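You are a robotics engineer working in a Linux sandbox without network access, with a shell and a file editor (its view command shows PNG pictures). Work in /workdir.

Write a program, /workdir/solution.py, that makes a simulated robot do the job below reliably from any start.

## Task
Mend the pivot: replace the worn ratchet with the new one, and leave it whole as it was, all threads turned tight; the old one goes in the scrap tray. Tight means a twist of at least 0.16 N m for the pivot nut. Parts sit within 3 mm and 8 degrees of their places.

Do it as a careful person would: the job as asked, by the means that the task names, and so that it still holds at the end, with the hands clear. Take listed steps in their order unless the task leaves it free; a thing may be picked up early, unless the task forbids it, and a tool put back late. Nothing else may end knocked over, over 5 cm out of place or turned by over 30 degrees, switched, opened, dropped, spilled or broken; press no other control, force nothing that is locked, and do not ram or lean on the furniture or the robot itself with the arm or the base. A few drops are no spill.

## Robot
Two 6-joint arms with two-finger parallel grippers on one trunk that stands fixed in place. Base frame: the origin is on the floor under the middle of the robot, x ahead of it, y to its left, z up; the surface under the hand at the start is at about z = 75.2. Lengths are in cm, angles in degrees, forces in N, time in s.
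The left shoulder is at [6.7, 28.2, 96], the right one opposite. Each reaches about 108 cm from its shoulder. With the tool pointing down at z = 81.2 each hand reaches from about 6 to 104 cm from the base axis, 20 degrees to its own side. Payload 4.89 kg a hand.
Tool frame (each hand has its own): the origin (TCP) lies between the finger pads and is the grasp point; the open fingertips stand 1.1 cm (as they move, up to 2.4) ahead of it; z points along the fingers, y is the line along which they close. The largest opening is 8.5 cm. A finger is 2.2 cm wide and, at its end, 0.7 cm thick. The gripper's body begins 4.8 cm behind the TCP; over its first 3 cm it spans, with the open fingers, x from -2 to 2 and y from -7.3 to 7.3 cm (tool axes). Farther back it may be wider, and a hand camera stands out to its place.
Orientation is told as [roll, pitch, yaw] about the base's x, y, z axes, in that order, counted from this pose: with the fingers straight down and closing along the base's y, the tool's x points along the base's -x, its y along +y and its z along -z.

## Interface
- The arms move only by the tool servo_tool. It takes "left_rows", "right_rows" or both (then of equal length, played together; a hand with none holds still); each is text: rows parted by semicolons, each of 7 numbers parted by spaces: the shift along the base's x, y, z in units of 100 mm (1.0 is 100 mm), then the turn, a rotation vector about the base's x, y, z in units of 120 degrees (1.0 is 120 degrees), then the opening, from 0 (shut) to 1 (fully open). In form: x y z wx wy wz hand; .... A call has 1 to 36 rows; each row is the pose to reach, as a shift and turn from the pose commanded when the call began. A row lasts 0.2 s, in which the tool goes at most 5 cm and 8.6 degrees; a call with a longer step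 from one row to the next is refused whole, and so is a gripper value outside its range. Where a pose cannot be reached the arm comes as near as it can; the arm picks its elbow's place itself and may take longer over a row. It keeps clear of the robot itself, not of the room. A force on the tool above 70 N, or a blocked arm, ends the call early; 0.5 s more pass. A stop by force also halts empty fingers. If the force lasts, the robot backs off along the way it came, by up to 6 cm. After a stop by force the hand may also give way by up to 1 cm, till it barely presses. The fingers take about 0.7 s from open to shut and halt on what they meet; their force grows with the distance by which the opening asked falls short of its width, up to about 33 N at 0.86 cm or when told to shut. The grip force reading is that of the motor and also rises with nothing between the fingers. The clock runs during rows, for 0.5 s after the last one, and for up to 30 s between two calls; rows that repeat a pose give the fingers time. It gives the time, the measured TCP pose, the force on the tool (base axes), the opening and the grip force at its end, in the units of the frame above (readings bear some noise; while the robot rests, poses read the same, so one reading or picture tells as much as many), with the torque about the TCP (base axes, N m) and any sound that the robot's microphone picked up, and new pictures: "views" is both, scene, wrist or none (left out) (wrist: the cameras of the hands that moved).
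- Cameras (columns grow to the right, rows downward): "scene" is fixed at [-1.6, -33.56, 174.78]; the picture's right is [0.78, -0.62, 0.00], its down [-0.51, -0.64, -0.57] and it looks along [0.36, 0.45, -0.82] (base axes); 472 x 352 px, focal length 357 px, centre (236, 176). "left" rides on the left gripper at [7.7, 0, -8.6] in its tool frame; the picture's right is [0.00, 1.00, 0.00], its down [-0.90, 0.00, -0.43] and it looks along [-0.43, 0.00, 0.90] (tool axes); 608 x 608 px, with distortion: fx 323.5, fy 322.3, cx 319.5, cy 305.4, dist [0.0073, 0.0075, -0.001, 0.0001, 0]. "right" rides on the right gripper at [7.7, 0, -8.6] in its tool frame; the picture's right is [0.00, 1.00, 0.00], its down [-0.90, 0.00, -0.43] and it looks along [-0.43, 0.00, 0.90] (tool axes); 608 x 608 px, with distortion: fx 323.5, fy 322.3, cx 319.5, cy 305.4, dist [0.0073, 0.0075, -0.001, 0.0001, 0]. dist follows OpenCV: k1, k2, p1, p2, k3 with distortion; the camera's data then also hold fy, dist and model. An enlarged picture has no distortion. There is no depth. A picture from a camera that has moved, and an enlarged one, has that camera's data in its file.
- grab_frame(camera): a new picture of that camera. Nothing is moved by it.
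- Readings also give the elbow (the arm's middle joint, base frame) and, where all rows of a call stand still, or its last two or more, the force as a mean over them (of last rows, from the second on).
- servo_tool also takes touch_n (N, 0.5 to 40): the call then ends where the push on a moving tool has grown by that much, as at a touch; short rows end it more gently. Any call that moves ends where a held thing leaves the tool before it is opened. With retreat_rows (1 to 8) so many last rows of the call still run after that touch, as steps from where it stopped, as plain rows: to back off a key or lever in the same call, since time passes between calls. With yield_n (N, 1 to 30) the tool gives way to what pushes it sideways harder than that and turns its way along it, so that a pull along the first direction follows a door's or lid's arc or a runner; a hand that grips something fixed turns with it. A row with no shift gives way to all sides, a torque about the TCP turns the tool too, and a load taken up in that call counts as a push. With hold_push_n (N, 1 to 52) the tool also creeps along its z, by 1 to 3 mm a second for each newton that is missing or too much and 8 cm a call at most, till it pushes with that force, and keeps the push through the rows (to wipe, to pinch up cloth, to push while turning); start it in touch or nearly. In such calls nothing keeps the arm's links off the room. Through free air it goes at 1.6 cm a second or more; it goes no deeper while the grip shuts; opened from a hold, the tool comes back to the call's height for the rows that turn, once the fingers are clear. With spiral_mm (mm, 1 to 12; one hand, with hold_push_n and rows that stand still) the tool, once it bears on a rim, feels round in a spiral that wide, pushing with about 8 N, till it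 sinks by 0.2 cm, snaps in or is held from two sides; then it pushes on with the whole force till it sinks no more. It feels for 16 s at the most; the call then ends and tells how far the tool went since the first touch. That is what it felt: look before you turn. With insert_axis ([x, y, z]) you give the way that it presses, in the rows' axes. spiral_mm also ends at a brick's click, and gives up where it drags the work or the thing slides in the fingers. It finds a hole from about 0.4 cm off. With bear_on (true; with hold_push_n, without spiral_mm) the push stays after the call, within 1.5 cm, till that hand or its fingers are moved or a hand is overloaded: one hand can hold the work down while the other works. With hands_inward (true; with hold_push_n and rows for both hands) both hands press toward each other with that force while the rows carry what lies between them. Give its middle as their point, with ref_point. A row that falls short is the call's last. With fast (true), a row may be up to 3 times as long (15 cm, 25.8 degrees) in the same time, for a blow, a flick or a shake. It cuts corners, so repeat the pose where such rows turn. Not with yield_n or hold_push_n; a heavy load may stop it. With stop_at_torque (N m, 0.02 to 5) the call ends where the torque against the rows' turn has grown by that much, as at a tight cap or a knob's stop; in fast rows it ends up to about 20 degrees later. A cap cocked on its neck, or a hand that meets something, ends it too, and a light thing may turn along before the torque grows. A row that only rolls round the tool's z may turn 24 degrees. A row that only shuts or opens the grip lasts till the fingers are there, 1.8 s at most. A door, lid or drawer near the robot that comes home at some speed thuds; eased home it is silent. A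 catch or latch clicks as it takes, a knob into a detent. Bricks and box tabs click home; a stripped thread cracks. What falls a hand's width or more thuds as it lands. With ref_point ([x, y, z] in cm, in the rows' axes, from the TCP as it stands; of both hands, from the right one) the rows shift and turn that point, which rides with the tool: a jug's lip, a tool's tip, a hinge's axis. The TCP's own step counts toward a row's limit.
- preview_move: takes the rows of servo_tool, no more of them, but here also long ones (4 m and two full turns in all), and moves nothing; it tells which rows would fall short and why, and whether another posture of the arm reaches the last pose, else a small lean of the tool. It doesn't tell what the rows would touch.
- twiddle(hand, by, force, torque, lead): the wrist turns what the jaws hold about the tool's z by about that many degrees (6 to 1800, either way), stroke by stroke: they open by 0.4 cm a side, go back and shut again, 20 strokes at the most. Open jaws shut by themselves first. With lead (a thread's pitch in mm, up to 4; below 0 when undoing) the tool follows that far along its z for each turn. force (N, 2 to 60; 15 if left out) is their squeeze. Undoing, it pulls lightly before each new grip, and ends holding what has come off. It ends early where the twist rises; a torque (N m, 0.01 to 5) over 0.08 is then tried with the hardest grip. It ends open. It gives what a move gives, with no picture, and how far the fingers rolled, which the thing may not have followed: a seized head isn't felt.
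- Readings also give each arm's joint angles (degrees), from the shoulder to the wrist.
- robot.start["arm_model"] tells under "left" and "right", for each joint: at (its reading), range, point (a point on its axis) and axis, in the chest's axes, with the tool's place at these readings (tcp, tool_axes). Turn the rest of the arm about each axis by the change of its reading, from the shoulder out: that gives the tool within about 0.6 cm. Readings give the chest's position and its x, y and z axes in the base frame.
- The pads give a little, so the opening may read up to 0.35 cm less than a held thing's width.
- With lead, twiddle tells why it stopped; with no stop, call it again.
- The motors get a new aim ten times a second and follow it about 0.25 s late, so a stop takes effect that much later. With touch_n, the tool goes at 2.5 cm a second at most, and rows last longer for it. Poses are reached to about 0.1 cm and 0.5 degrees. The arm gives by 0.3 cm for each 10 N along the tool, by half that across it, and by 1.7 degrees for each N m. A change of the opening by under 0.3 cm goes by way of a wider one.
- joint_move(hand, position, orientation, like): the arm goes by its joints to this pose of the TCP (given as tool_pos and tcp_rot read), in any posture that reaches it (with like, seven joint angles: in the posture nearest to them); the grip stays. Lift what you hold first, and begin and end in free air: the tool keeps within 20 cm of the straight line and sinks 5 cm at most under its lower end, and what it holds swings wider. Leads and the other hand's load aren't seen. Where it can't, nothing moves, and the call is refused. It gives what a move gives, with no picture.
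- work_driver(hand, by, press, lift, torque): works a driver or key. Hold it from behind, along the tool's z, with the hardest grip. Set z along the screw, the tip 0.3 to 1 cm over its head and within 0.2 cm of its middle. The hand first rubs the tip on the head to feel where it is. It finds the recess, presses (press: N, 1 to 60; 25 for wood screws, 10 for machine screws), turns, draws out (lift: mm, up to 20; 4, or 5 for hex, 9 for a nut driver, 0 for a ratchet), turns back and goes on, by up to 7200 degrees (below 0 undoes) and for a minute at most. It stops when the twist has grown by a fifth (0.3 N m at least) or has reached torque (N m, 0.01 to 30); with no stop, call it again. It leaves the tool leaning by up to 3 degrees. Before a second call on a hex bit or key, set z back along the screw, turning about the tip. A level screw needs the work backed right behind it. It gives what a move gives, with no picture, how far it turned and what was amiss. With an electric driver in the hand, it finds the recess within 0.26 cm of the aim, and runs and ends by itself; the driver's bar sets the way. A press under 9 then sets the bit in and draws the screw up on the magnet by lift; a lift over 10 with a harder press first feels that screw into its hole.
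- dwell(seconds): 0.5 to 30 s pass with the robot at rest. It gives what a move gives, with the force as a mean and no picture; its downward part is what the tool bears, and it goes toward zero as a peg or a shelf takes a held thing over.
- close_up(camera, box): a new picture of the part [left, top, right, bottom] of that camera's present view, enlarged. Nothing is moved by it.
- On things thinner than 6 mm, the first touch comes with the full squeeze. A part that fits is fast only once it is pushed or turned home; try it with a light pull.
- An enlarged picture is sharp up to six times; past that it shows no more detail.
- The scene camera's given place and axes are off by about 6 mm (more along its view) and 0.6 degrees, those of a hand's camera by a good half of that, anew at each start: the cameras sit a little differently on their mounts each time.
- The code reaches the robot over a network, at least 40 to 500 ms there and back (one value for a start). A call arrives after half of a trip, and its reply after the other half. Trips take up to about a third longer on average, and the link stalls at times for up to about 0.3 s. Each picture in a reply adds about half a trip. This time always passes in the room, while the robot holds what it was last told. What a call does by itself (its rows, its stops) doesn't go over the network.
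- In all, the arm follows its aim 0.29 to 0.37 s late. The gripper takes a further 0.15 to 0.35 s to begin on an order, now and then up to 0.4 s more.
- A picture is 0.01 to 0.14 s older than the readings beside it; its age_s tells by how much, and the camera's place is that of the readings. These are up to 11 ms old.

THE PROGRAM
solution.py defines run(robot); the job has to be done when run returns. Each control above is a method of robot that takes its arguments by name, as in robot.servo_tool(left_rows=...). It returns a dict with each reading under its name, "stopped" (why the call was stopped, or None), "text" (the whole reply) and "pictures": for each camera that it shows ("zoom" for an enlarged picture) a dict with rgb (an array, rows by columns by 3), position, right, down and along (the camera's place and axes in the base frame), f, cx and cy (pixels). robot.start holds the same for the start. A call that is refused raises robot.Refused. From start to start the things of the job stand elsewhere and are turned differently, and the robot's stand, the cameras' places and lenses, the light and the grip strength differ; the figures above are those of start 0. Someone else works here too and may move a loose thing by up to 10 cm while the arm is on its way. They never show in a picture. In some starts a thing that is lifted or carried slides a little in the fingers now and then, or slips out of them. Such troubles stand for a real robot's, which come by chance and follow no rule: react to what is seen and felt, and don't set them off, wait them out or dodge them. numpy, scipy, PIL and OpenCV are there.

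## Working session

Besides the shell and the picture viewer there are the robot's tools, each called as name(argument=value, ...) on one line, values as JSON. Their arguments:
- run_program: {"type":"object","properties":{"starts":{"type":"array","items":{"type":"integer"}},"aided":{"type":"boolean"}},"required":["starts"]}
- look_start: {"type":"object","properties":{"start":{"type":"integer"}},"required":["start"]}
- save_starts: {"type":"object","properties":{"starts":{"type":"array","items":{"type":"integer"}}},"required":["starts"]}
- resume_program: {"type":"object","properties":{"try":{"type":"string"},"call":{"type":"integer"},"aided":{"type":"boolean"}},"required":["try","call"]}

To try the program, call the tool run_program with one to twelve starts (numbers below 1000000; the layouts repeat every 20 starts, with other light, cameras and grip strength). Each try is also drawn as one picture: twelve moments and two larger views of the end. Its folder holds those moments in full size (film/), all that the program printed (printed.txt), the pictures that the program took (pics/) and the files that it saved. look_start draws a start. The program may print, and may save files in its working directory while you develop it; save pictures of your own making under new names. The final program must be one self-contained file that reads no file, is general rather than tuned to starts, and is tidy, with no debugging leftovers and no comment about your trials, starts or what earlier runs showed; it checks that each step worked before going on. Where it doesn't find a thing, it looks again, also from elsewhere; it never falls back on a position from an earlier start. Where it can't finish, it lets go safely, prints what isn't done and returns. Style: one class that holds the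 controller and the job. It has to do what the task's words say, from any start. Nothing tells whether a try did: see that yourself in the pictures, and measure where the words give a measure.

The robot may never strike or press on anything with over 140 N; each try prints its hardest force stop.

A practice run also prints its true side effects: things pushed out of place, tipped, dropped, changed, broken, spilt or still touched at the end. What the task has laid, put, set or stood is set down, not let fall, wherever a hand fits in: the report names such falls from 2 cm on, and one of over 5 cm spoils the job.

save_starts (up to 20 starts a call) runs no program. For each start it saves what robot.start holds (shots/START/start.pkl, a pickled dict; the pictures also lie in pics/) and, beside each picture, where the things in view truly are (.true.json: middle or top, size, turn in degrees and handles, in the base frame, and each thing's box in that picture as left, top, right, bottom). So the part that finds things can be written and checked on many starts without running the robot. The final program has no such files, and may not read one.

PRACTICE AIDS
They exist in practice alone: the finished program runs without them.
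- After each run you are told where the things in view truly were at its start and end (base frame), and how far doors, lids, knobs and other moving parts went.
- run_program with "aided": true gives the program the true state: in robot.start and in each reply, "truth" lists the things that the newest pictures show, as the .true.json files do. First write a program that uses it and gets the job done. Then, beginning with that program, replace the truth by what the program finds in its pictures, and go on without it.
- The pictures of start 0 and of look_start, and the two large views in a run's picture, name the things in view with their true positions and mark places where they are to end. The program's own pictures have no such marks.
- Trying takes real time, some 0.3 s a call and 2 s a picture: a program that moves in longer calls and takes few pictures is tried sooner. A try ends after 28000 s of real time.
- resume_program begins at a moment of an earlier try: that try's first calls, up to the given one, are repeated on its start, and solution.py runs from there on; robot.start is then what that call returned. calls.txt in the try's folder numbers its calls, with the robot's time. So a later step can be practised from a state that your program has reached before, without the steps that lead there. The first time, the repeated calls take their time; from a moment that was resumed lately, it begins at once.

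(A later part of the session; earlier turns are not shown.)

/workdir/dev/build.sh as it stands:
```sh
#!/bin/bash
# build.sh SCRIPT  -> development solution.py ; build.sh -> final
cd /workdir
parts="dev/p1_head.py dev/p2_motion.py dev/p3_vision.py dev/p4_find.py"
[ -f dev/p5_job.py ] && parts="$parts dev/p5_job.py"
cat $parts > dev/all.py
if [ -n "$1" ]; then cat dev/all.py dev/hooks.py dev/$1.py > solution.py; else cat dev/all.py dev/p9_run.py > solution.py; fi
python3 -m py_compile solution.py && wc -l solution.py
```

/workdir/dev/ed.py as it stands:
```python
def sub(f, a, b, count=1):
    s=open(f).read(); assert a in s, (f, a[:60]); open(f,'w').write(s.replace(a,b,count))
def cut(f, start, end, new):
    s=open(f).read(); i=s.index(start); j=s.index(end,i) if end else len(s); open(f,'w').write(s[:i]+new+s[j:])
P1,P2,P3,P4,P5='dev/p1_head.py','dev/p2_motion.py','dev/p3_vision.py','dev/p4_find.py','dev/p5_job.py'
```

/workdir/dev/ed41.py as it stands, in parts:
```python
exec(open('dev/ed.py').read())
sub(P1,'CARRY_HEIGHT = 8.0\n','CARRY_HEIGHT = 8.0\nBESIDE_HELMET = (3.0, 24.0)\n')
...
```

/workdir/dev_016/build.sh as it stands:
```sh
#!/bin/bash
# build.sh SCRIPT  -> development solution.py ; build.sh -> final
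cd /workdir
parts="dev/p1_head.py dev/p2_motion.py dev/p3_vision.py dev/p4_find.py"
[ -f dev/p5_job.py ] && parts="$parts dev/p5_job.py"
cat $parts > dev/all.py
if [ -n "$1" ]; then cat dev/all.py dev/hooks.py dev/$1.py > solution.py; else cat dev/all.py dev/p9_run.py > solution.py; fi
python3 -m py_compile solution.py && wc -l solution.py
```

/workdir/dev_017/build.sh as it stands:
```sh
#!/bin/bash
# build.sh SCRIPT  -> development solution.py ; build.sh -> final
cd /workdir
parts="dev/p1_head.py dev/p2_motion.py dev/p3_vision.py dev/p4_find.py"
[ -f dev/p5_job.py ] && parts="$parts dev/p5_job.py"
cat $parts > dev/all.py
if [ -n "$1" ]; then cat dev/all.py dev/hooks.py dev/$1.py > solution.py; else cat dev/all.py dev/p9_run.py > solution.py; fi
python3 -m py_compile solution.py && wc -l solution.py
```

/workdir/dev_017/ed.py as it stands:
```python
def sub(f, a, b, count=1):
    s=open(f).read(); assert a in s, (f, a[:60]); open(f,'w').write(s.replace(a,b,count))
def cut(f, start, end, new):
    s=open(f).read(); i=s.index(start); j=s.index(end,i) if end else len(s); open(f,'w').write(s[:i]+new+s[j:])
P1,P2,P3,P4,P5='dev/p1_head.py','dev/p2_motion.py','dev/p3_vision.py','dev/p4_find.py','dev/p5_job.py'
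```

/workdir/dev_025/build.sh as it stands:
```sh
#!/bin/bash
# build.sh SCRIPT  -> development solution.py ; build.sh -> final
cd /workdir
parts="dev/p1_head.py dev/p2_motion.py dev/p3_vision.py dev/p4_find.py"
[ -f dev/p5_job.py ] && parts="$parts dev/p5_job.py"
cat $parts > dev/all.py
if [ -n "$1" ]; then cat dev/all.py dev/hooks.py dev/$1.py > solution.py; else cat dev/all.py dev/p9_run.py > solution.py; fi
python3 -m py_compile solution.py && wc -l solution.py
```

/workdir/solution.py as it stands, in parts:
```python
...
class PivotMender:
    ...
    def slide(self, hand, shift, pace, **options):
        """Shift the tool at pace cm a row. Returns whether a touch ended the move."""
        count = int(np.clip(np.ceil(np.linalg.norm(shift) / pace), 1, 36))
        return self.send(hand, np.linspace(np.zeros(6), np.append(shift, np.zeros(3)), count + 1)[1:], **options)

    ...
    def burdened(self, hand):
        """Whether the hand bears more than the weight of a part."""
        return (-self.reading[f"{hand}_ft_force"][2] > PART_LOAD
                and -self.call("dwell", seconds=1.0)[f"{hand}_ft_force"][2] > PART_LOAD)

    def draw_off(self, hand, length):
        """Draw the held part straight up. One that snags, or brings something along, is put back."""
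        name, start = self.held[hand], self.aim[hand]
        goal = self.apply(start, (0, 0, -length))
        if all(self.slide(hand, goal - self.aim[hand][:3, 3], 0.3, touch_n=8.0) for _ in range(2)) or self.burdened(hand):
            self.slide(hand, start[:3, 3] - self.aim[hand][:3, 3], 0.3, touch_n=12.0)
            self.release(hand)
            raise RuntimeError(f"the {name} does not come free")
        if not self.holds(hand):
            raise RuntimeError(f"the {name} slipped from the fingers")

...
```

```bash
cd /workdir; python3 - <<'E'
exec(open('dev/ed.py').read())
sub(P5,"""        if all(self.slide(hand, goal - self.aim[hand][:3, 3], 0.3, touch_n=8.0) for _ in range(2)) or self.burdened(hand):
""","""        snagged = all(self.slide(hand, goal - self.aim[hand][:3, 3], 0.3, touch_n=8.0) for _ in range(2))
        if snagged or self.burdened(hand):
""")
E
dev/build.sh; awk 'length>120' solution.py; cp solution.py dev/final_035.py
```

```text
1640 solution.py
```

run_program(starts=[44,45,46,47,48,49,50,51,52,53,54,55])

```text
start 44: the program ran to its end; ended at 764 s after 364 calls; force stops 0; side effects: none; picture: runs/035_start44/film.png
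truly, at the start (base frame, cm): new ratchet middle [31.0, -14.0, 76.9], turned -90.0 degrees; visor carrier middle [47.9, 5.6, 104.7], turned -90.0 degrees; pivot cover middle [47.9, 4.4, 105.4], turned -90.0 degrees; pawl middle [47.9, 1.4, 103.6], turned -90.0 degrees; pivot nut middle [47.9, 4.5, 106.3], turned -90.0 degrees; worn ratchet middle [47.9, 4.4, 103.4], turned -90.0 degrees; scrap tray top [32.1, 19.8, 76.2], turned -90.0 degrees; green helmet middle [48.2, 4.2, 91.9], turned -90.0 degrees
truly, at the end (base frame, cm): new ratchet middle [47.9, 4.4, 103.4], turned 2.0 degrees; visor carrier middle [48.0, 5.7, 104.7], turned -91.0 degrees; pivot cover middle [48.1, 4.4, 105.4], turned -87.0 degrees; pawl middle [48.0, 1.4, 103.5], turned -89.0 degrees; pivot nut middle [48.1, 4.4, 106.3], turned 86.0 degrees; worn ratchet middle [31.9, 19.9, 76.5], turned 140.0 degrees; scrap tray top [32.1, 19.8, 76.2], turned -90.0 degrees; green cloth middle [35.8, 38.4, 76.9]; divider middle [46.5, -39.7, 78.8], turned 0.0 degrees; green helmet middle [48.2, 4.2, 91.8], turned -89.0 degrees
Trying again: a finger met something beside the nut.
Done: the new ratchet is in, the nut is tight, and the worn ratchet is in the tray.

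start 45: the program ran to its end; ended at 731 s after 367 calls; force stops 0; side effects: none; picture: runs/035_start45/film.png
truly, at the start (base frame, cm): new ratchet middle [31.0, -19.0, 76.9], turned -90.0 degrees; visor carrier middle [47.9, 0.6, 104.7], turned -90.0 degrees; pivot cover middle [47.9, -0.6, 105.4], turned -90.0 degrees; pawl middle [47.9, -3.6, 103.6], turned -90.0 degrees; pivot nut middle [47.9, -0.5, 106.3], turned -90.0 degrees; worn ratchet middle [47.9, -0.6, 103.4], turned -90.0 degrees; scrap tray top [32.1, 14.8, 76.2], turned -90.0 degrees; green helmet middle [48.2, -0.8, 91.9], turned -90.0 degrees
truly, at the end (base frame, cm): new ratchet middle [47.9, -0.7, 103.4], turned 7.0 degrees; damper ring middle [48.0, -0.8, 104.1], turned -113.0 degrees; visor carrier middle [48.0, 0.4, 104.7], turned -91.0 degrees; pivot cover middle [48.0, -0.8, 105.4], turned -91.0 degrees; pawl middle [47.9, -3.8, 103.5], turned -91.0 degrees; pivot nut middle [48.0, -0.8, 106.3], turned 85.0 degrees; worn ratchet middle [32.0, 14.9, 76.5], turned 126.0 degrees; scrap tray top [32.1, 14.8, 76.2], turned -90.0 degrees; green cloth middle [35.8, 33.4, 76.9]; green helmet middle [48.2, -0.8, 91.9], turned -91.0 degrees; divider middle [46.5, -44.7, 78.8], turned 0.0 degrees
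Done: the new ratchet is in, the nut is tight, and the worn ratchet is in the tray.

start 46: the program ran to its end; ended at 719 s after 333 calls; force stops 0; side effects: none; picture: runs/035_start46/film.png
truly, at the start (base frame, cm): new ratchet middle [31.0, -29.0, 76.9], turned -90.0 degrees; visor carrier middle [47.9, -9.4, 104.7], turned -90.0 degrees; pivot cover middle [47.9, -10.6, 105.4], turned -90.0 degrees; pawl middle [47.9, -13.6, 103.6], turned -90.0 degrees; pivot nut middle [47.9, -10.5, 106.3], turned -90.0 degrees; worn ratchet middle [47.9, -10.6, 103.4], turned -90.0 degrees; scrap tray top [32.1, 4.8, 76.2], turned -90.0 degrees; green helmet middle [48.2, -10.8, 91.9], turned -90.0 degrees; scrap tray middle [32.1, 4.8, 77.2], turned -90.0 degrees
truly, at the end (base frame, cm): new ratchet middle [47.9, -10.5, 103.4], turned 2.0 degrees; damper ring middle [48.0, -10.5, 104.0], turned -87.0 degrees; visor carrier middle [48.1, -9.2, 104.6], turned -89.0 degrees; pivot cover middle [48.1, -10.4, 105.4], turned -77.0 degrees; pawl middle [48.1, -13.5, 103.5], turned -88.0 degrees; pivot nut middle [48.1, -10.5, 106.3], turned 178.0 degrees; worn ratchet middle [32.0, 4.8, 76.5], turned 138.0 degrees; scrap tray top [32.1, 4.8, 76.2], turned -90.0 degrees; green helmet middle [48.2, -10.8, 91.8], turned -88.0 degrees; green cloth middle [35.8, 23.4, 76.9]
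Done: the new ratchet is in, the nut is tight, and the worn ratchet is in the tray.

start 47: the program ran to its end; ended at 741 s after 354 calls; force stops 0; side effects: none; picture: runs/035_start47/film.png
truly, at the start (base frame, cm): new ratchet middle [26.0, -19.0, 76.9], turned -90.0 degrees; visor carrier middle [42.9, 0.6, 104.7], turned -90.0 degrees; pivot cover middle [42.9, -0.6, 105.4], turned -90.0 degrees; pawl middle [42.9, -3.6, 103.6], turned -90.0 degrees; pivot nut middle [42.9, -0.5, 106.3], turned -90.0 degrees; worn ratchet middle [42.9, -0.6, 103.4], turned -90.0 degrees; scrap tray top [27.1, 14.8, 76.2], turned -90.0 degrees; green helmet middle [43.2, -0.8, 91.9], turned -90.0 degrees
truly, at the end (base frame, cm): new ratchet middle [42.9, -0.7, 103.4], turned -1.0 degrees; visor carrier middle [43.0, 0.6, 104.7], turned -90.0 degrees; pivot cover middle [43.0, -0.7, 105.4], turned -90.0 degrees; pawl middle [42.9, -3.7, 103.6], turned -90.0 degrees; pivot nut middle [42.9, -0.7, 106.3], turned 85.0 degrees; worn ratchet middle [26.9, 14.9, 76.5], turned 135.0 degrees; scrap tray top [27.1, 14.8, 76.2], turned -90.0 degrees; green helmet middle [43.2, -0.8, 91.9], turned -90.0 degrees; green cloth middle [30.8, 33.4, 76.9]; divider middle [41.5, -44.7, 78.8], turned 0.0 degrees; pink cloth middle [46.1, 31.2, 76.4]
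Trying again: the fingers did not close on the damper ring.
Done: the new ratchet is in, the nut is tight, and the worn ratchet is in the tray.

start 48: the program ran to its end; ended at 727 s after 341 calls; force stops 0; side effects: none; picture: runs/035_start48/film.png
truly, at the start (base frame, cm): new ratchet middle [31.0, -14.0, 76.9], turned -90.0 degrees; visor carrier middle [47.9, 5.6, 104.7], turned -90.0 degrees; pivot cover middle [47.9, 4.4, 105.4], turned -90.0 degrees; pawl middle [47.9, 1.4, 103.6], turned -90.0 degrees; pivot nut middle [47.9, 4.5, 106.3], turned -90.0 degrees; worn ratchet middle [47.9, 4.4, 103.4], turned -90.0 degrees; scrap tray top [32.1, 19.8, 76.2], turned -90.0 degrees; green helmet middle [48.2, 4.2, 91.9], turned -90.0 degrees
truly, at the end (base frame, cm): new ratchet middle [48.0, 4.3, 103.4], turned 0.0 degrees; visor carrier middle [48.1, 5.5, 104.7], turned -91.0 degrees; pivot cover middle [48.1, 4.3, 105.4], turned -91.0 degrees; pawl middle [47.9, 1.3, 103.5], turned -90.0 degrees; pivot nut middle [48.0, 4.3, 106.3], turned 83.0 degrees; worn ratchet middle [32.0, 19.8, 76.5], turned 135.0 degrees; scrap tray top [32.1, 19.8, 76.2], turned -90.0 degrees; green cloth middle [35.8, 38.4, 76.9]; divider middle [46.5, -39.7, 78.8], turned 0.0 degrees; green helmet middle [48.2, 4.2, 91.9], turned -90.0 degrees
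Done: the new ratchet is in, the nut is tight, and the worn ratchet is in the tray.

start 49: the program ran to its end; ended at 760 s after 351 calls; force stops 0; side effects: none; picture: runs/035_start49/film.png
truly, at the start (base frame, cm): new ratchet middle [31.0, -19.0, 76.9], turned -90.0 degrees; visor carrier middle [47.9, 0.6, 104.7], turned -90.0 degrees; pivot cover middle [47.9, -0.6, 105.4], turned -90.0 degrees; pawl middle [47.9, -3.6, 103.6], turned -90.0 degrees; pivot nut middle [47.9, -0.5, 106.3], turned -90.0 degrees; worn ratchet middle [47.9, -0.6, 103.4], turned -90.0 degrees; scrap tray top [32.1, 14.8, 76.2], turned -90.0 degrees; green helmet middle [48.2, -0.8, 91.9], turned -90.0 degrees
truly, at the end (base frame, cm): new ratchet middle [47.8, -0.8, 103.4], turned -1.0 degrees; damper ring middle [48.0, -0.8, 104.1], turned -95.0 degrees; visor carrier middle [48.0, 0.4, 104.7], turned -92.0 degrees; pivot cover middle [47.9, -0.8, 105.4], turned -76.0 degrees; pawl middle [47.9, -3.8, 103.5], turned -91.0 degrees; pivot nut middle [48.0, -0.8, 106.3], turned 84.0 degrees; worn ratchet middle [31.9, 14.9, 76.5], turned 151.0 degrees; scrap tray top [32.1, 14.8, 76.2], turned -90.0 degrees; green cloth middle [35.8, 33.4, 76.9]; green helmet middle [48.2, -0.8, 91.9], turned -91.0 degrees; divider middle [46.5, -44.7, 78.8], turned 0.0 degrees
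Trying again: the damper ring is not where it was.
Done: the new ratchet is in, the nut is tight, and the worn ratchet is in the tray.

start 50: the program ran to its end; ended at 796 s after 335 calls; force stops 0; side effects: none; picture: runs/035_start50/film.png
truly, at the start (base frame, cm): new ratchet middle [31.0, -14.0, 76.9], turned -90.0 degrees; visor carrier middle [47.9, 5.6, 104.7], turned -90.0 degrees; pivot cover middle [47.9, 4.4, 105.4], turned -90.0 degrees; pawl middle [47.9, 1.4, 103.6], turned -90.0 degrees; pivot nut middle [47.9, 4.5, 106.3], turned -90.0 degrees; worn ratchet middle [47.9, 4.4, 103.4], turned -90.0 degrees; scrap tray top [32.1, 19.8, 76.2], turned -90.0 degrees; green helmet middle [48.2, 4.2, 91.9], turned -90.0 degrees
truly, at the end (base frame, cm): new ratchet middle [48.0, 4.4, 103.4], turned 9.0 degrees; visor carrier middle [48.0, 5.6, 104.7], turned -90.0 degrees; pivot cover middle [48.0, 4.4, 105.4], turned -82.0 degrees; pawl middle [47.9, 1.3, 103.6], turned -90.0 degrees; pivot nut middle [48.0, 4.4, 106.3], turned 93.0 degrees; worn ratchet middle [32.0, 19.9, 76.5], turned 145.0 degrees; scrap tray top [32.1, 19.8, 76.2], turned -90.0 degrees; green cloth middle [35.8, 38.4, 76.9]; divider middle [46.5, -39.7, 78.8], turned 0.0 degrees; green helmet middle [48.2, 4.2, 91.9], turned -90.0 degrees
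Done: the new ratchet is in, the nut is tight, and the worn ratchet is in the tray.

start 51: the program ran to its end; ended at 699 s after 336 calls; force stops 0; side effects: none; picture: runs/035_start51/film.png
truly, at the start (base frame, cm): new ratchet middle [31.0, -19.0, 76.9], turned -90.0 degrees; visor carrier middle [47.9, 0.6, 104.7], turned -90.0 degrees; pivot cover middle [47.9, -0.6, 105.4], turned -90.0 degrees; pawl middle [47.9, -3.6, 103.6], turned -90.0 degrees; pivot nut middle [47.9, -0.5, 106.3], turned -90.0 degrees; worn ratchet middle [47.9, -0.6, 103.4], turned -90.0 degrees; scrap tray top [32.1, 14.8, 76.2], turned -90.0 degrees; green helmet middle [48.2, -0.8, 91.9], turned -90.0 degrees
truly, at the end (base frame, cm): new ratchet middle [48.0, -0.6, 103.4], turned 0.0 degrees; damper ring middle [47.9, -0.6, 104.1], turned -90.0 degrees; visor carrier middle [48.0, 0.6, 104.7], turned -91.0 degrees; pivot cover middle [48.0, -0.7, 105.4], turned -91.0 degrees; pawl middle [47.9, -3.6, 103.6], turned -90.0 degrees; pivot nut middle [48.0, -0.6, 106.3], turned 85.0 degrees; worn ratchet middle [32.1, 14.8, 76.5], turned 135.0 degrees; scrap tray top [32.1, 14.8, 76.2], turned -90.0 degrees; green cloth middle [35.8, 33.4, 76.9]; green helmet middle [48.2, -0.8, 91.9], turned -90.0 degrees; divider middle [46.5, -44.7, 78.8], turned 0.0 degrees
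Done: the new ratchet is in, the nut is tight, and the worn ratchet is in the tray.

start 52: the program ran to its end; ended at 1075 s after 511 calls; force stops 0; side effects: none; picture: runs/035_start52/film.png
truly, at the start (base frame, cm): new ratchet middle [31.0, -19.0, 76.9], turned -90.0 degrees; visor carrier middle [47.9, 0.7, 104.7], turned -90.0 degrees; pivot cover middle [47.9, -0.6, 105.4], turned -90.0 degrees; pawl middle [47.9, -3.6, 103.6], turned -90.0 degrees; pivot nut middle [47.9, -0.5, 106.3], turned -90.0 degrees; worn ratchet middle [47.9, -0.6, 103.4], turned -90.0 degrees; scrap tray top [32.1, 14.8, 76.2], turned -90.0 degrees; green helmet middle [48.2, -0.8, 91.9], turned -90.0 degrees
truly, at the end (base frame, cm): new ratchet middle [49.0, -1.8, 103.1], turned 13.0 degrees; damper ring middle [49.1, -1.8, 103.7], turned 131.0 degrees; visor carrier middle [48.7, -0.7, 104.6], turned -71.0 degrees; pivot cover middle [49.3, -2.0, 105.1], turned 132.0 degrees; pawl middle [49.9, -4.5, 102.8], turned -71.0 degrees; pivot nut middle [49.3, -2.0, 106.0], turned -84.0 degrees; worn ratchet middle [32.1, 15.0, 76.5], turned -158.0 degrees; scrap tray top [32.1, 14.8, 76.2], turned -90.0 degrees; green cloth middle [35.8, 33.4, 76.9]; divider middle [46.5, -44.7, 78.8], turned 0.0 degrees; green helmet middle [48.0, -0.4, 91.7], turned -71.0 degrees
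Trying again: stopped in row 1 (right hand): the held thing left the tool; the commanded pose is now the measured one.
Trying again: stopped in row 17 (right hand): the held thing left the tool; the commanded pose is now the measured one.
Trying again: a finger met something beside the damper ring.
Trying again: a finger met something beside the damper ring.
Trying again: a finger met something beside the damper ring.
Trying again: a finger met something beside the damper ring.
Trying again: the pivot nut does not go on the stud.
Done: the new ratchet is in, the nut is tight, and the worn ratchet is in the tray.

start 53: the program ran to its end; ended at 737 s after 335 calls; force stops 0; side effects: none; picture: runs/035_start53/film.png
truly, at the start (base frame, cm): new ratchet middle [31.0, -19.0, 76.9], turned -90.0 degrees; visor carrier middle [47.9, 0.6, 104.7], turned -90.0 degrees; pivot cover middle [47.9, -0.6, 105.4], turned -90.0 degrees; pawl middle [47.9, -3.6, 103.6], turned -90.0 degrees; pivot nut middle [47.9, -0.5, 106.3], turned -90.0 degrees; worn ratchet middle [47.9, -0.6, 103.4], turned -90.0 degrees; scrap tray top [32.1, 14.8, 76.2], turned -90.0 degrees; green helmet middle [48.2, -0.8, 91.9], turned -90.0 degrees
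truly, at the end (base frame, cm): new ratchet middle [47.9, -0.6, 103.4], turned 0.0 degrees; damper ring middle [48.0, -0.7, 104.1], turned -88.0 degrees; visor carrier middle [47.9, 0.6, 104.7], turned -91.0 degrees; pivot cover middle [48.0, -0.6, 105.4], turned -91.0 degrees; pawl middle [47.9, -3.6, 103.6], turned -90.0 degrees; pivot nut middle [47.9, -0.6, 106.3], turned 86.0 degrees; worn ratchet middle [32.0, 14.8, 76.5], turned 136.0 degrees; scrap tray top [32.1, 14.8, 76.2], turned -90.0 degrees; green cloth middle [35.8, 33.4, 76.9]; green helmet middle [48.2, -0.8, 91.9], turned -90.0 degrees; divider middle [46.5, -44.7, 78.8], turned 0.0 degrees
Done: the new ratchet is in, the nut is tight, and the worn ratchet is in the tray.

start 54: the program ran to its end; ended at 720 s after 351 calls; force stops 0; side effects: none; picture: runs/035_start54/film.png
truly, at the start (base frame, cm): new ratchet middle [31.0, -19.0, 76.9], turned -90.0 degrees; visor carrier middle [47.9, 0.6, 104.7], turned -90.0 degrees; pivot cover middle [47.9, -0.6, 105.4], turned -90.0 degrees; pawl middle [47.9, -3.6, 103.6], turned -90.0 degrees; pivot nut middle [47.9, -0.5, 106.3], turned -90.0 degrees; worn ratchet middle [47.9, -0.6, 103.4], turned -90.0 degrees; scrap tray top [32.1, 14.8, 76.2], turned -90.0 degrees; green helmet middle [48.2, -0.8, 91.9], turned -90.0 degrees
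truly, at the end (base frame, cm): new ratchet middle [47.9, -0.9, 103.4], turned 1.0 degrees; damper ring middle [47.9, -0.9, 104.1], turned -90.0 degrees; visor carrier middle [48.0, 0.4, 104.7], turned -91.0 degrees; pivot cover middle [48.0, -0.9, 105.4], turned -88.0 degrees; pawl middle [47.9, -3.9, 103.5], turned -90.0 degrees; pivot nut middle [48.0, -0.9, 106.3], turned 86.0 degrees; worn ratchet middle [32.0, 14.7, 76.5], turned 135.0 degrees; scrap tray top [32.1, 14.8, 76.2], turned -90.0 degrees; green cloth middle [35.8, 33.4, 76.9]; green helmet middle [48.2, -0.8, 91.9], turned -90.0 degrees; divider middle [46.5, -44.7, 78.8], turned 0.0 degrees
Done: the new ratchet is in, the nut is tight, and the worn ratchet is in the tray.

start 55: the program ran to its end; ended at 771 s after 338 calls; force stops 0; side effects: none; picture: runs/035_start55/film.png
truly, at the start (base frame, cm): new ratchet middle [31.0, -19.0, 76.9], turned -90.0 degrees; visor carrier middle [47.9, 0.7, 104.7], turned -90.0 degrees; pivot cover middle [47.9, -0.6, 105.4], turned -90.0 degrees; pawl middle [47.9, -3.6, 103.6], turned -90.0 degrees; pivot nut middle [47.9, -0.5, 106.3], turned -90.0 degrees; worn ratchet middle [47.9, -0.6, 103.4], turned -90.0 degrees; scrap tray top [32.1, 14.8, 76.2], turned -90.0 degrees; green helmet middle [48.2, -0.8, 91.9], turned -90.0 degrees
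truly, at the end (base frame, cm): new ratchet middle [47.8, -0.7, 103.4], turned 2.0 degrees; visor carrier middle [47.9, 0.5, 104.7], turned -89.0 degrees; pivot cover middle [47.9, -0.8, 105.4], turned -88.0 degrees; pawl middle [47.9, -3.8, 103.5], turned -88.0 degrees; pivot nut middle [47.9, -0.8, 106.3], turned 88.0 degrees; worn ratchet middle [31.9, 14.9, 76.5], turned 138.0 degrees; scrap tray top [32.1, 14.8, 76.2], turned -90.0 degrees; green cloth middle [35.8, 33.4, 76.9]; green helmet middle [48.2, -0.8, 91.9], turned -88.0 degrees; divider middle [46.5, -44.7, 78.8], turned 0.0 degrees
Done: the new ratchet is in, the nut is tight, and the worn ratchet is in the tray.
```

View /workdir/runs/035_start52/film.png

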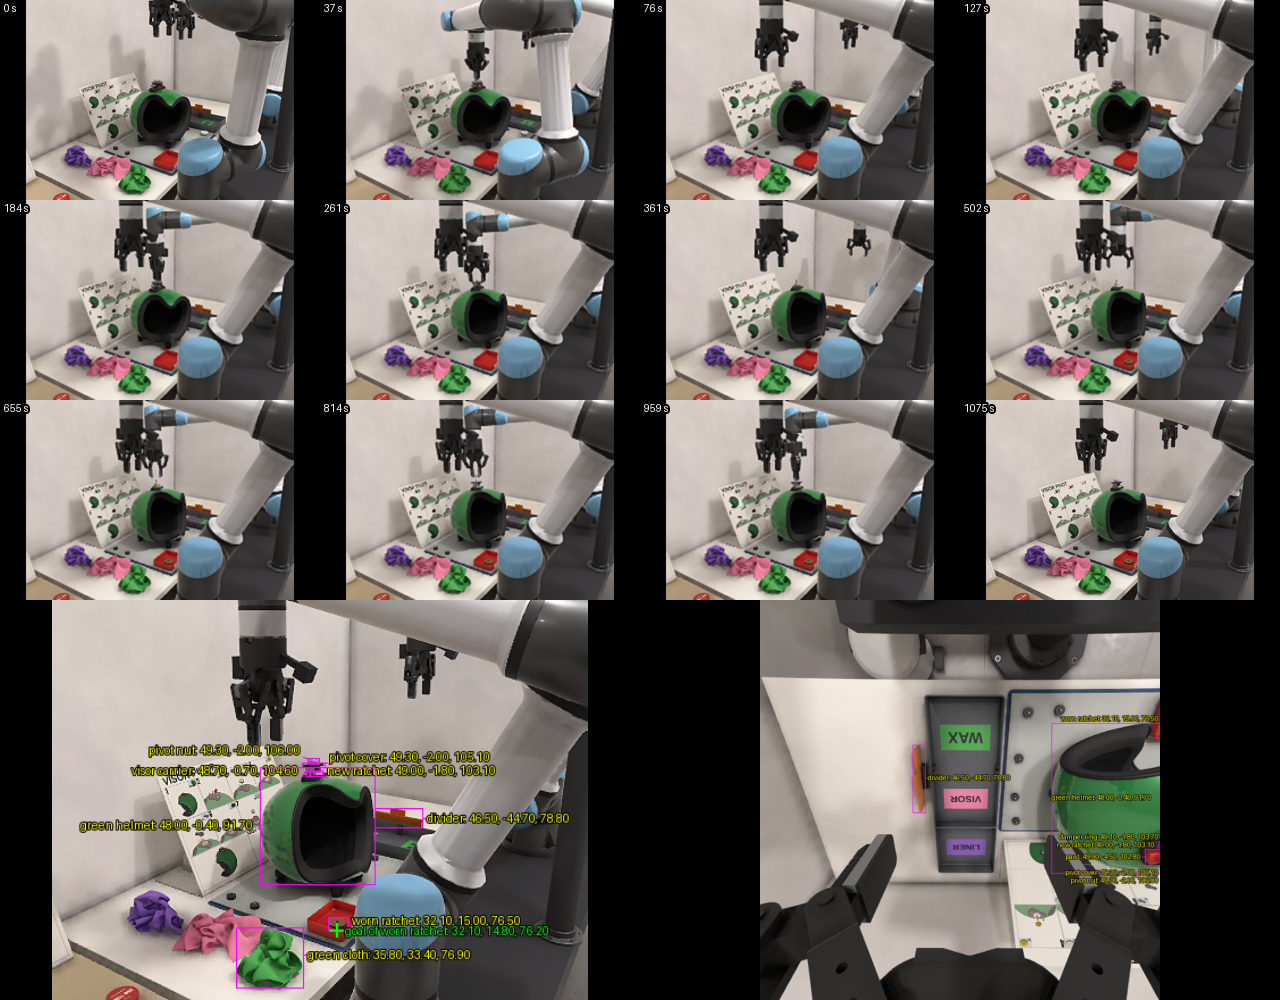

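```bash
cd /workdir/runs/035_start52; ls | head; ls pics | wc -l; head -c 1500 calls.txt; echo; cat printed.txt
```

```text
calls.txt
film
film.png
pics
printed.txt
solution.py
270
1 2.4 s servo_tool
2 4.7 s servo_tool
3 5.0 s grab_frame
4 5.4 s close_up
5 8.6 s servo_tool
6 12.1 s servo_tool
7 12.5 s close_up
8 16.2 s servo_tool
9 16.5 s close_up
10 18.6 s servo_tool
11 18.9 s close_up
12 21.8 s servo_tool
13 22.1 s close_up
14 24.6 s servo_tool
15 24.9 s close_up
16 27.5 s servo_tool
17 27.8 s close_up
18 29.3 s servo_tool
19 29.6 s close_up
20 31.6 s servo_tool
21 36.8 s servo_tool
22 37.9 s servo_tool
23 42.5 s servo_tool
24 45.8 s servo_tool
25 46.0 s close_up
26 49.7 s servo_tool
27 50.0 s close_up
28 52.1 s servo_tool
29 52.4 s close_up
30 55.3 s servo_tool
31 55.6 s close_up
32 58.1 s servo_tool
33 58.4 s close_up
34 60.9 s servo_tool
35 61.2 s close_up
36 62.7 s servo_tool
37 62.9 s close_up
38 65.0 s servo_tool
39 70.2 s servo_tool
40 71.3 s servo_tool
41 75.9 s servo_tool
42 79.5 s servo_tool
43 79.7 s grab_frame
44 82.1 s servo_tool
45 82.3 s grab_frame
46 85.0 s servo_tool
47 85.3 s grab_frame
48 87.5 s servo_tool
49 87.8 s grab_frame
50 91.5 s servo_tool
51 95.0 s servo_tool
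52 95.3 s grab_frame
53 100.3 s servo_tool
54 100.6 s grab_frame
55 103.3 s servo_tool
56 103.6 s grab_frame
57 106.1 s servo_tool
58 106.4 s grab_frame
59 108.7 s servo_tool
60 108.9 s grab_frame
61 112.2 s servo_tool
62 112.5 s grab_frame
63 114.7 s servo_tool
64 115.0 s grab_frame
65 116.3 s servo_tool
66 116.5 s grab_frame
67 117.9 s close_up
68 120.7 s servo_tool
69 121.0 s close_up
70 122.9 s servo_tool
71 127.2 s servo_tool
72 127.5 s grab_frame
73 132.4 s servo
Trying again: stopped in row 1 (right hand): the held thing left the tool; the commanded pose is now the measured one.
Trying again: stopped in row 17 (right hand): the held thing left the tool; the commanded pose is now the measured one.
Trying again: a finger met something beside the damper ring.
Trying again: a finger met something beside the damper ring.
Trying again: a finger met something beside the damper ring.
Trying again: a finger met something beside the damper ring.
Trying again: the pivot nut does not go on the stud.
Done: the new ratchet is in, the nut is tight, and the worn ratchet is in the tray.
```

```bash
cd /workdir/runs/035_start52; awk '$2>120 && $2<330' calls.txt | awk '{printf "%s:%s:%s  ", $1,$2,substr($4,1,5)}'; echo; ls pics | tr '\n' ' ' | sed 's/[0-9a-z_]*.json//g' | head -c 2500; echo; ls film; cd ../035_start53;  awk '$2>120 && $2<260' calls.txt | awk '{printf "%s:%s:%s  ", $1,$2,substr($4,1,5)}'
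```

```text
68:120.7:servo  69:121.0:close  70:122.9:servo  71:127.2:servo  72:127.5:grab_  73:132.4:servo  74:132.7:close  75:134.7:servo  76:137.4:servo  77:140.2:servo  78:141.7:servo  79:143.4:servo  80:145.0:servo  81:149.0:servo  82:153.3:servo  83:155.2:servo  84:159.3:servo  85:163.8:servo  86:165.5:servo  87:169.8:servo  88:174.3:servo  89:175.9:servo  90:180.0:servo  91:184.4:servo  92:186.1:servo  93:190.3:servo  94:194.7:servo  95:196.2:servo  96:200.5:servo  97:204.8:servo  98:206.3:servo  99:210.7:servo  100:212.6:servo  101:216.9:servo  102:218.0:servo  103:219.5:servo  104:223.8:servo  105:226.4:servo  106:227.4:servo  107:228.9:servo  108:233.7:servo  109:234.6:servo  110:236.1:servo  111:238.9:servo  112:241.0:servo  113:241.3:grab_  114:241.9:close  115:244.2:servo  116:244.5:close  117:246.3:servo  118:250.2:servo  119:250.5:grab_  120:255.3:servo  121:255.7:close  122:258.5:servo  123:261.2:servo  124:263.4:servo  125:266.1:servo  126:270.9:servo  127:273.5:servo  128:275.6:servo  129:279.4:servo  130:281.6:servo  131:283.2:servo  132:283.5:close  133:286.8:servo  134:290.3:servo  135:290.5:grab_  136:295.4:servo  137:295.6:close  138:298.2:servo  139:300.8:servo  140:303.1:servo  141:306.3:servo  142:311.8:servo  143:314.3:servo  144:316.4:servo  145:320.1:servo  146:321.6:servo  147:323.3:servo  148:323.6:close  149:327.2:servo  
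 000_left.png  000_right.png  000_scene.png  003_right.png  004_zoom.png  009_zoom.png  011_zoom.png  014_zoom.png  016_zoom.png  019_zoom.png  021_zoom.png  023_zoom.png  032_zoom.png  035_zoom.png  037_zoom.png  040_zoom.png  042_zoom.png  045_zoom.png  047_zoom.png  055_left.png  058_left.png  060_left.png  063_left.png  067_right.png  070_right.png  072_right.png  075_right.png  077_right.png  080_right.png  082_right.png  084_right.png  085_zoom.png  088_zoom.png  092_right.png  094_zoom.png  143_right.png  144_zoom.png  146_zoom.png  150_right.png  152_zoom.png  165_zoom.png  169_right.png  171_zoom.png  184_zoom.png  187_right.png  189_zoom.png  202_right.png  203_zoom.png  204_zoom.png  205_zoom.png  206_zoom.png  207_zoom.png  208_zoom.png  210_zoom.png  214_left.png  217_zoom.png  231_zoom.png  234_left.png  237_zoom.png  241_zoom.png  243_zoom.png  251_zoom.png  258_zoom.png  260_zoom.png  264_zoom.png  266_zoom.png  271_right.png  272_zoom.png  273_zoom.png  274_zoom.png  275_zoom.png  277_zoom.png  281_zoom.png  284_zoom.png  286_zoom.png  291_right.png  292_zoom.png  293_zoom.png  294_zoom.png  295_zoom.png  296_zoom.png  299_zoom.png  302_zoom.png  305_zoom.png  307_zoom.png  313_right.png  314_zoom.png  315_zoom.png  316_zoom.png  317_zoom.png  318_zoom.png  319_zoom.png  321_zoom.png  324_zoom.png  327_zoom.png  329_zoom.png  335_right.png  336_zoom.png  337_zoom.png  338_zoom.png  339_zoom.png  340_zoom.png  341_zoom.png  343_zoom.png  346_zoom.png  350_zoom.png  352_zoom.png  359_zoom.png  368_zoom.png  370_zoom.png  373_zoom.png  375_zoom.png  382_zoom.png  390_zoom.png  392_zoom.png  395_zoom.png  397_zoom.png  405_zoom.png  412_zoom.png  414_zoom.png  417_zoom.png  419_zoom.png  427_zoom.png  439_zoom.png  442_zoom.png  455_zoom.png  458_zoom.png  474_zoom.png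  478_zoom.png  481_zoom.png  483_zoom.png  490_zoom.png  503_zoom.png  506_zoom.png  519_zoom.png 
00_0s.png
01_37s.png
02_76s.png
03_127s.png
04_184s.png
05_261s.png
06_361s.png
07_502s.png
08_655s.png
09_814s.png
10_959s.png
11_1075s.png
73:123.5:servo  74:123.7:close  75:125.5:servo  76:128.2:servo  77:130.8:servo  78:132.2:servo  79:133.9:servo  80:135.6:servo  81:139.2:servo  82:143.4:servo  83:144.8:servo  84:149.1:servo  85:153.3:servo  86:154.9:servo  87:158.9:servo  88:163.0:servo  89:164.4:servo  90:168.7:servo  91:173.3:servo  92:174.7:servo  93:179.6:servo  94:184.8:servo  95:186.2:servo  96:190.3:servo  97:194.6:servo  98:196.2:servo  99:200.4:servo  100:202.1:servo  101:206.3:servo  102:207.7:servo  103:211.7:servo  104:214.1:servo  105:215.2:servo  106:216.6:servo  107:221.4:servo  108:224.0:servo  109:226.0:servo  110:229.8:servo  111:231.4:servo  112:233.1:servo  113:233.2:close  114:236.4:servo  115:239.9:servo  116:240.0:grab_  117:245.0:servo  118:245.1:close  119:247.4:servo  120:250.1:servo  121:252.3:servo  122:254.9:servo  
```

```bash
cd /workdir; cat dev/lg.sh; cat dev/s9.py; sed -n '/step 2:/,/step 3:/p' runs/033_start32/log.txt | cut -c1-220 | head -60
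```

```text
#!/bin/bash
# lg.sh RUN  -> compact log
sed -E -e "s/T \[[^,]*, [^,]*, ([^]]*)\]/Tz \1/" -e "s/servo //" -e "s/stopped in row ([0-9]+) \((right|left) hand\):? ?/r\1 /" -e "s/; the commanded pose is now the measured one//" -e "s/[{}',]//g" -e "s/ +/ /g" /workdir/runs/$1/log.txt | cut -c1-${2:-190}
BUDGET = 330
ALL = ('pivot nut', 'pivot cover', 'visor carrier', 'damper ring', 'new ratchet', 'worn ratchet')
CASES = {}
def script(m):
    import glob
    clock = m.robot.start['clock']
    run, call, name, first, last = min(CASES.values(), key=lambda c: abs(c[5] - clock))[:5]
    states = sorted(int(f[-7:-4]) for f in glob.glob(f'/workdir/runs/{run}/state*.pkl'))
    m.restore(f'{run}/state{max(n for n in states if n < call):03d}.pkl')
    views = []
    for n in range(states[1] + 1, states[2] + 1):
        try: d = pickle.load(open(f'/workdir/runs/{run}/v{n:03d}.pkl', 'rb'))
        except OSError: continue
        pic = dict(d['pic']); pic['rgb'] = cv2.imdecode(d['png'], 1); v = m.view_of(d['hand'], pic); v.n = n; views.append(v)
    m.overviews = dict(zip(SEARCH_VIEWS, views[-len(SEARCH_VIEWS):]))
    if name in m.stack: m.stack.remove(name)
    m.lying.pop(name, None)
    m.held = {h: None for h in SIDE}
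    m.opening = {h: m.reading[h + '_opening'] for h in SIDE}
    m.last_seen[name] = m.tool('left' if name == WORN else 'right')[:3, 3]
    print('case', run, call, len(views))
    m.back_off()
    try: whole(m, first, last)
    finally: tell(m, names=ALL)
CASES[43] = ('033_start43', 177, WORN, 6, 6, 394.0)
===== step 2: take off the pivot nut
#73 t=158 servo r [56.07, -54.88, 111.74] [0.4, 0.0, 0.3] F [0.4, -0.4, 1.0] T [-0.04, -0.02, 0.0] o 8.51 g 0.0   
#75 t=163 servo r [47.94, 1.13, 111.73] [-0.1, -0.1, 89.4] F [0.5, -0.4, -0.1] T [0.01, -0.03, 0.01] o 5.61 g 0.0   
   see v[76] pivot nut: match 0.93 support 0.70 [ 47.854  -0.614 105.823] hd 89.4 tilt [1.1 1.1]  
#77 t=166 servo r [47.96, -0.6, 110.0] [0.8, 0.8, 89.4] F [-0.6, -0.6, -0.1] T [-0.01, -0.04, 0.01] o 3.73 g 0.0 {'touch_n': 8.0}  
#78 t=169 servo r [47.93, -0.45, 108.43] [0.8, 0.8, 89.4] F [-0.5, -0.5, -1.0] T [-0.04, -0.01, 0.01] o 3.73 g 0.2 {'touch_n': 4.0}  
#79 t=172 servo r [47.94, -0.47, 108.39] [-0.9, -0.8, -90.7] F [-0.1, 0.1, 0.6] T [-0.02, 0.02, 0.0] o 3.65 g 0.1   
#80 t=174 servo r [47.95, -0.48, 108.4] [-0.8, -0.8, -90.6] F [0.1, -1.1, 0.3] T [-0.02, 0.02, -0.04] o 2.59 g 38.1   
#81 t=176 servo r [47.94, -0.49, 108.39] [-1.3, -0.4, -68.0] F [0.2, -0.4, -0.1] T [0.0, 0.04, 0.02] o 3.61 g 0.1   
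#82 t=178 servo r [47.96, -0.48, 108.4] [-1.3, -0.4, -68.1] F [1.4, 0.2, 0.4] T [-0.01, 0.0, 0.02] o 2.39 g 38.0   
#83 t=182 servo r [47.96, -0.48, 108.44] [0.8, -1.2, -168.6] F [-0.2, 0.7, 2.8] T [0.05, -0.03, -0.03] o 2.39 g 37.8 {'stop_at_torque': 0.4}  
#84 t=187 servo r [47.99, -0.43, 108.43] [-0.6, -1.2, -123.4] F [-0.4, -0.6, 0.1] T [-0.02, -0.01, 0.05] o 3.59 g 0.0   
#85 t=188 servo r [47.87, -0.49, 108.55] [-0.6, -1.2, -123.2] F [0.0, -0.7, 0.5] T [0.02, -0.02, 0.02] o 3.59 g 0.1   
#86 t=190 servo r [47.93, -0.55, 108.55] [-0.5, -1.2, -123.7] F [2.3, -0.9, -0.3] T [0.0, -0.04, 0.05] o 2.4 g 38.1   
#87 t=194 servo r [47.88, -0.51, 108.61] [0.6, -1.2, -168.4] F [0.4, 2.4, 2.9] T [0.07, -0.08, -0.05] o 2.4 g 37.4 {'stop_at_torque': 0.4}  
#88 t=199 servo r [47.91, -0.56, 108.5] [-0.4, -1.6, -123.3] F [0.2, -0.1, 0.1] T [0.0, 0.02, 0.0] o 3.59 g 0.2   
#89 t=201 servo r [47.9, -0.56, 108.51] [-0.3, -1.6, -123.1] F [0.0, 0.1, 0.0] T [0.0, 0.0, 0.02] o 2.4 g 37.4   
#90 t=205 servo r [47.86, -0.53, 108.58] [0.7, -1.3, -168.5] F [-0.9, 2.9, -0.6] T [0.04, 0.01, -0.02] o 2.4 g 37.7 {'stop_at_torque': 0.4}  
#91 t=209 servo r [48.01, -0.46, 108.6] [-0.6, -1.4, -123.7] F [0.8, 0.6, 0.1] T [0.01, 0.0, -0.02] o 3.6 g 0.0   
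#92 t=211 servo r [48.0, -0.47, 108.61] [-0.6, -1.3, -123.6] F [-0.5, 0.4, -1.1] T [0.05, 0.03, -0.04] o 2.41 g 37.4   
#93 t=216 servo r [47.99, -0.55, 108.69] [0.5, -1.4, -168.3] F [-0.8, 2.0, -1.6] T [0.06, 0.09, 0.01] o 2.41 g 38.5 {'stop_at_torque': 0.4}  
#94 t=220 servo r [47.99, -0.49, 108.65] [-0.2, -1.1, -123.3] F [0.1, 0.2, 1.0] T [-0.01, 0.01, -0.01] o 3.61 g 0.0   
#95 t=222 servo r [47.97, -0.48, 108.64] [-0.2, -1.1, -123.2] F [-0.3, 0.4, 0.3] T [-0.01, 0.01, -0.05] o 2.42 g 38.2   
#96 t=227 servo r [47.91, -0.47, 108.72] [0.6, -1.3, -168.6] F [-0.3, 1.6, -2.2] T [0.12, -0.08, -0.01] o 2.42 g 37.5 {'stop_at_torque': 0.4}  
#97 t=231 servo r [48.04, -0.56, 108.83] [-0.3, -1.3, -123.6] F [-0.4, 0.6, 0.3] T [0.0, -0.03, -0.01] o 3.62 g 0.0   
#98 t=233 servo r [47.93, -0.51, 108.82] [-0.4, -1.3, -123.6] F [0.2, -0.5, -0.1] T [0.02, -0.01, 0.03] o 2.4 g 38.0   
#99 t=238 servo r [47.97, -0.47, 108.89] [0.4, -1.3, -168.3] F [-1.4, 3.0, -0.9] T [0.06, 0.14, 0.0] o 2.4 g 37.1 {'stop_at_torque': 0.4}  
#100 t=242 servo r [47.88, -0.44, 108.93] [-0.4, -1.2, -123.4] F [-0.9, 0.1, 0.1] T [0.01, 0.01, 0.01] o 3.59 g 0.1   
#101 t=244 servo r [47.96, -0.52, 108.92] [-0.3, -1.1, -123.3] F [1.9, -1.5, -0.2] T [-0.02, -0.02, 0.01] o 2.42 g 37.7   
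#102 t=248 servo r [47.92, -0.48, 109.01] [0.5, -1.2, -167.9] F [-0.6, 0.9, 2.4] T [-0.07, 0.1, 0.01] o 2.42 g 37.8 {'stop_at_torque': 0.2}  
#103 t=250 servo r [47.93, -0.46, 109.01] [0.4, -1.2, -168.2] F [-0.7, 0.6, -0.5] T [0.0, 0.09, -0.02] o 2.42 g 38.3 {'touch_n': 3.0} STOP stopped in row 4 (right hand): touch 
#104 t=255 servo r [47.95, -0.51, 109.02] [-0.2, -1.3, -123.6] F [-0.5, 0.3, -0.3] T [-0.01, -0.01, -0.02] o 3.61 g 0.1   
#105 t=256 servo r [48.02, -0.63, 109.01] [-0.2, -1.3, -123.4] F [1.0, 0.1, 0.6] T [0.0, 0.0, -0.01] o 3.61 g 0.0   
#106 t=258 servo r [47.99, -0.61, 109.02] [-0.2, -1.2, -123.4] F [-1.1, 1.5, -0.5] T [0.02, 0.01, 0.01] o 2.39 g 37.3   
#107 t=262 servo r [48.0, -0.52, 109.04] [0.6, -1.4, -168.1] F [-1.8, -0.1, 0.8] T [0.0, 0.02, -0.02] o 2.39 g 38.1 {'stop_at_torque': 0.2}  
#108 t=265 servo r [47.94, -0.6, 109.53] [0.6, -1.4, -168.2] F [-0.3, -0.5, 0.8] T [-0.01, -0.01, 0.03] o 2.39 g 37.4 {'touch_n': 3.0}  
#109 t=266 servo r [47.94, -0.6, 109.53] [0.6, -1.4, -168.2] F [0.2, 0.1, -0.1] T [0.02, 0.0, 0.01] o 2.39 g 38.2   
#110 t=268 servo r [47.99, -0.65, 110.35] [0.6, -1.4, -168.2] F [-0.3, -0.1, -0.6] T [-0.02, 0.01, -0.02] o 2.39 g 37.4 {'touch_n': 8.0}  
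   parking pivot nut [ 14.242 -47.258 -27.25 ] 90.0
#111 t=274 servo r [61.89, -48.02, 86.9] [-0.2, 0.1, 89.9] F [-1.0, -0.4, 0.5] T [-0.03, 0.03, -0.01] o 2.39 g 37.6   
#112 t=277 servo r [62.16, -47.93, 82.48] [-0.2, 0.1, 90.0] F [-1.5, 0.1, -1.2] T [-0.02, 0.01, 0.0] o 2.39 g 37.3 {'touch_n': 8.0}  
#113 t=279 servo r [62.18, -47.79, 79.64] [-0.2, 0.1, 90.0] F [0.4, 0.0, -1.0] T [-0.06, -0.02, 0.0] o 2.39 g 37.8 {'touch_n': 3.0}  
#114 t=283 servo r [62.17, -47.87, 77.68] [-0.2, 0.1, 90.0] F [0.3, 0.4, -0.6] T [0.02, -0.02, 0.0] o 2.39 g 37.6 {'touch_n': 3.0} STOP stopped in row 16 (right hand) touch 
#115 t=285 servo r [62.17, -47.87, 77.69] [0.3, -0.1, 90.0] F [-0.2, 0.9, 0.1] T [0.02, 0.0, -0.01] o 3.54 g 0.1   
#116 t=287 servo r [62.1, -48.07, 81.74] [0.2, -0.1, 90.0] F [0.3, -0.1, 0.0] T [0.01, -0.01, 0.01] o 3.54 g 0.1   
   see v[117] pivot nut: match 0.80 support 0.76 [ 62.13  -48.019  74.82 ] hd 90.0 tilt [-0.1  2. ]  
== state117 real 491s stack ['worn ratchet', 'damper ring', 'visor carrier', 'pivot cover'] held {'right': None, 'left': None} pivot [ 47.806  -0.654 103.09 ] hd 89.4 tilt [1.  0.9]
===== step 3: take off the pivot cover
```

```bash
cd /workdir/runs/035_start52; mkdir -p /workdir/v; python3 - <<'E'
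import cv2,numpy as np
fs=['film/03_127s.png','film/04_184s.png','film/05_261s.png','pics/094_zoom.png','pics/152_zoom.png','pics/171_zoom.png','pics/092_right.png','pics/143_right.png','pics/150_right.png']
ims=[cv2.resize(cv2.imread(f),(560,420) if 'film' in f else (420,420)) for f in fs]
rows=[np.hstack(ims[i:i+3]) for i in (0,3,6)]
W=max(r.shape[1] for r in rows)
cv2.imwrite('/workdir/v/a.png',np.vstack([np.pad(r,((0,0),(0,W-r.shape[1]),(0,0))) for r in rows]))
E
```

```text
(no output)
```

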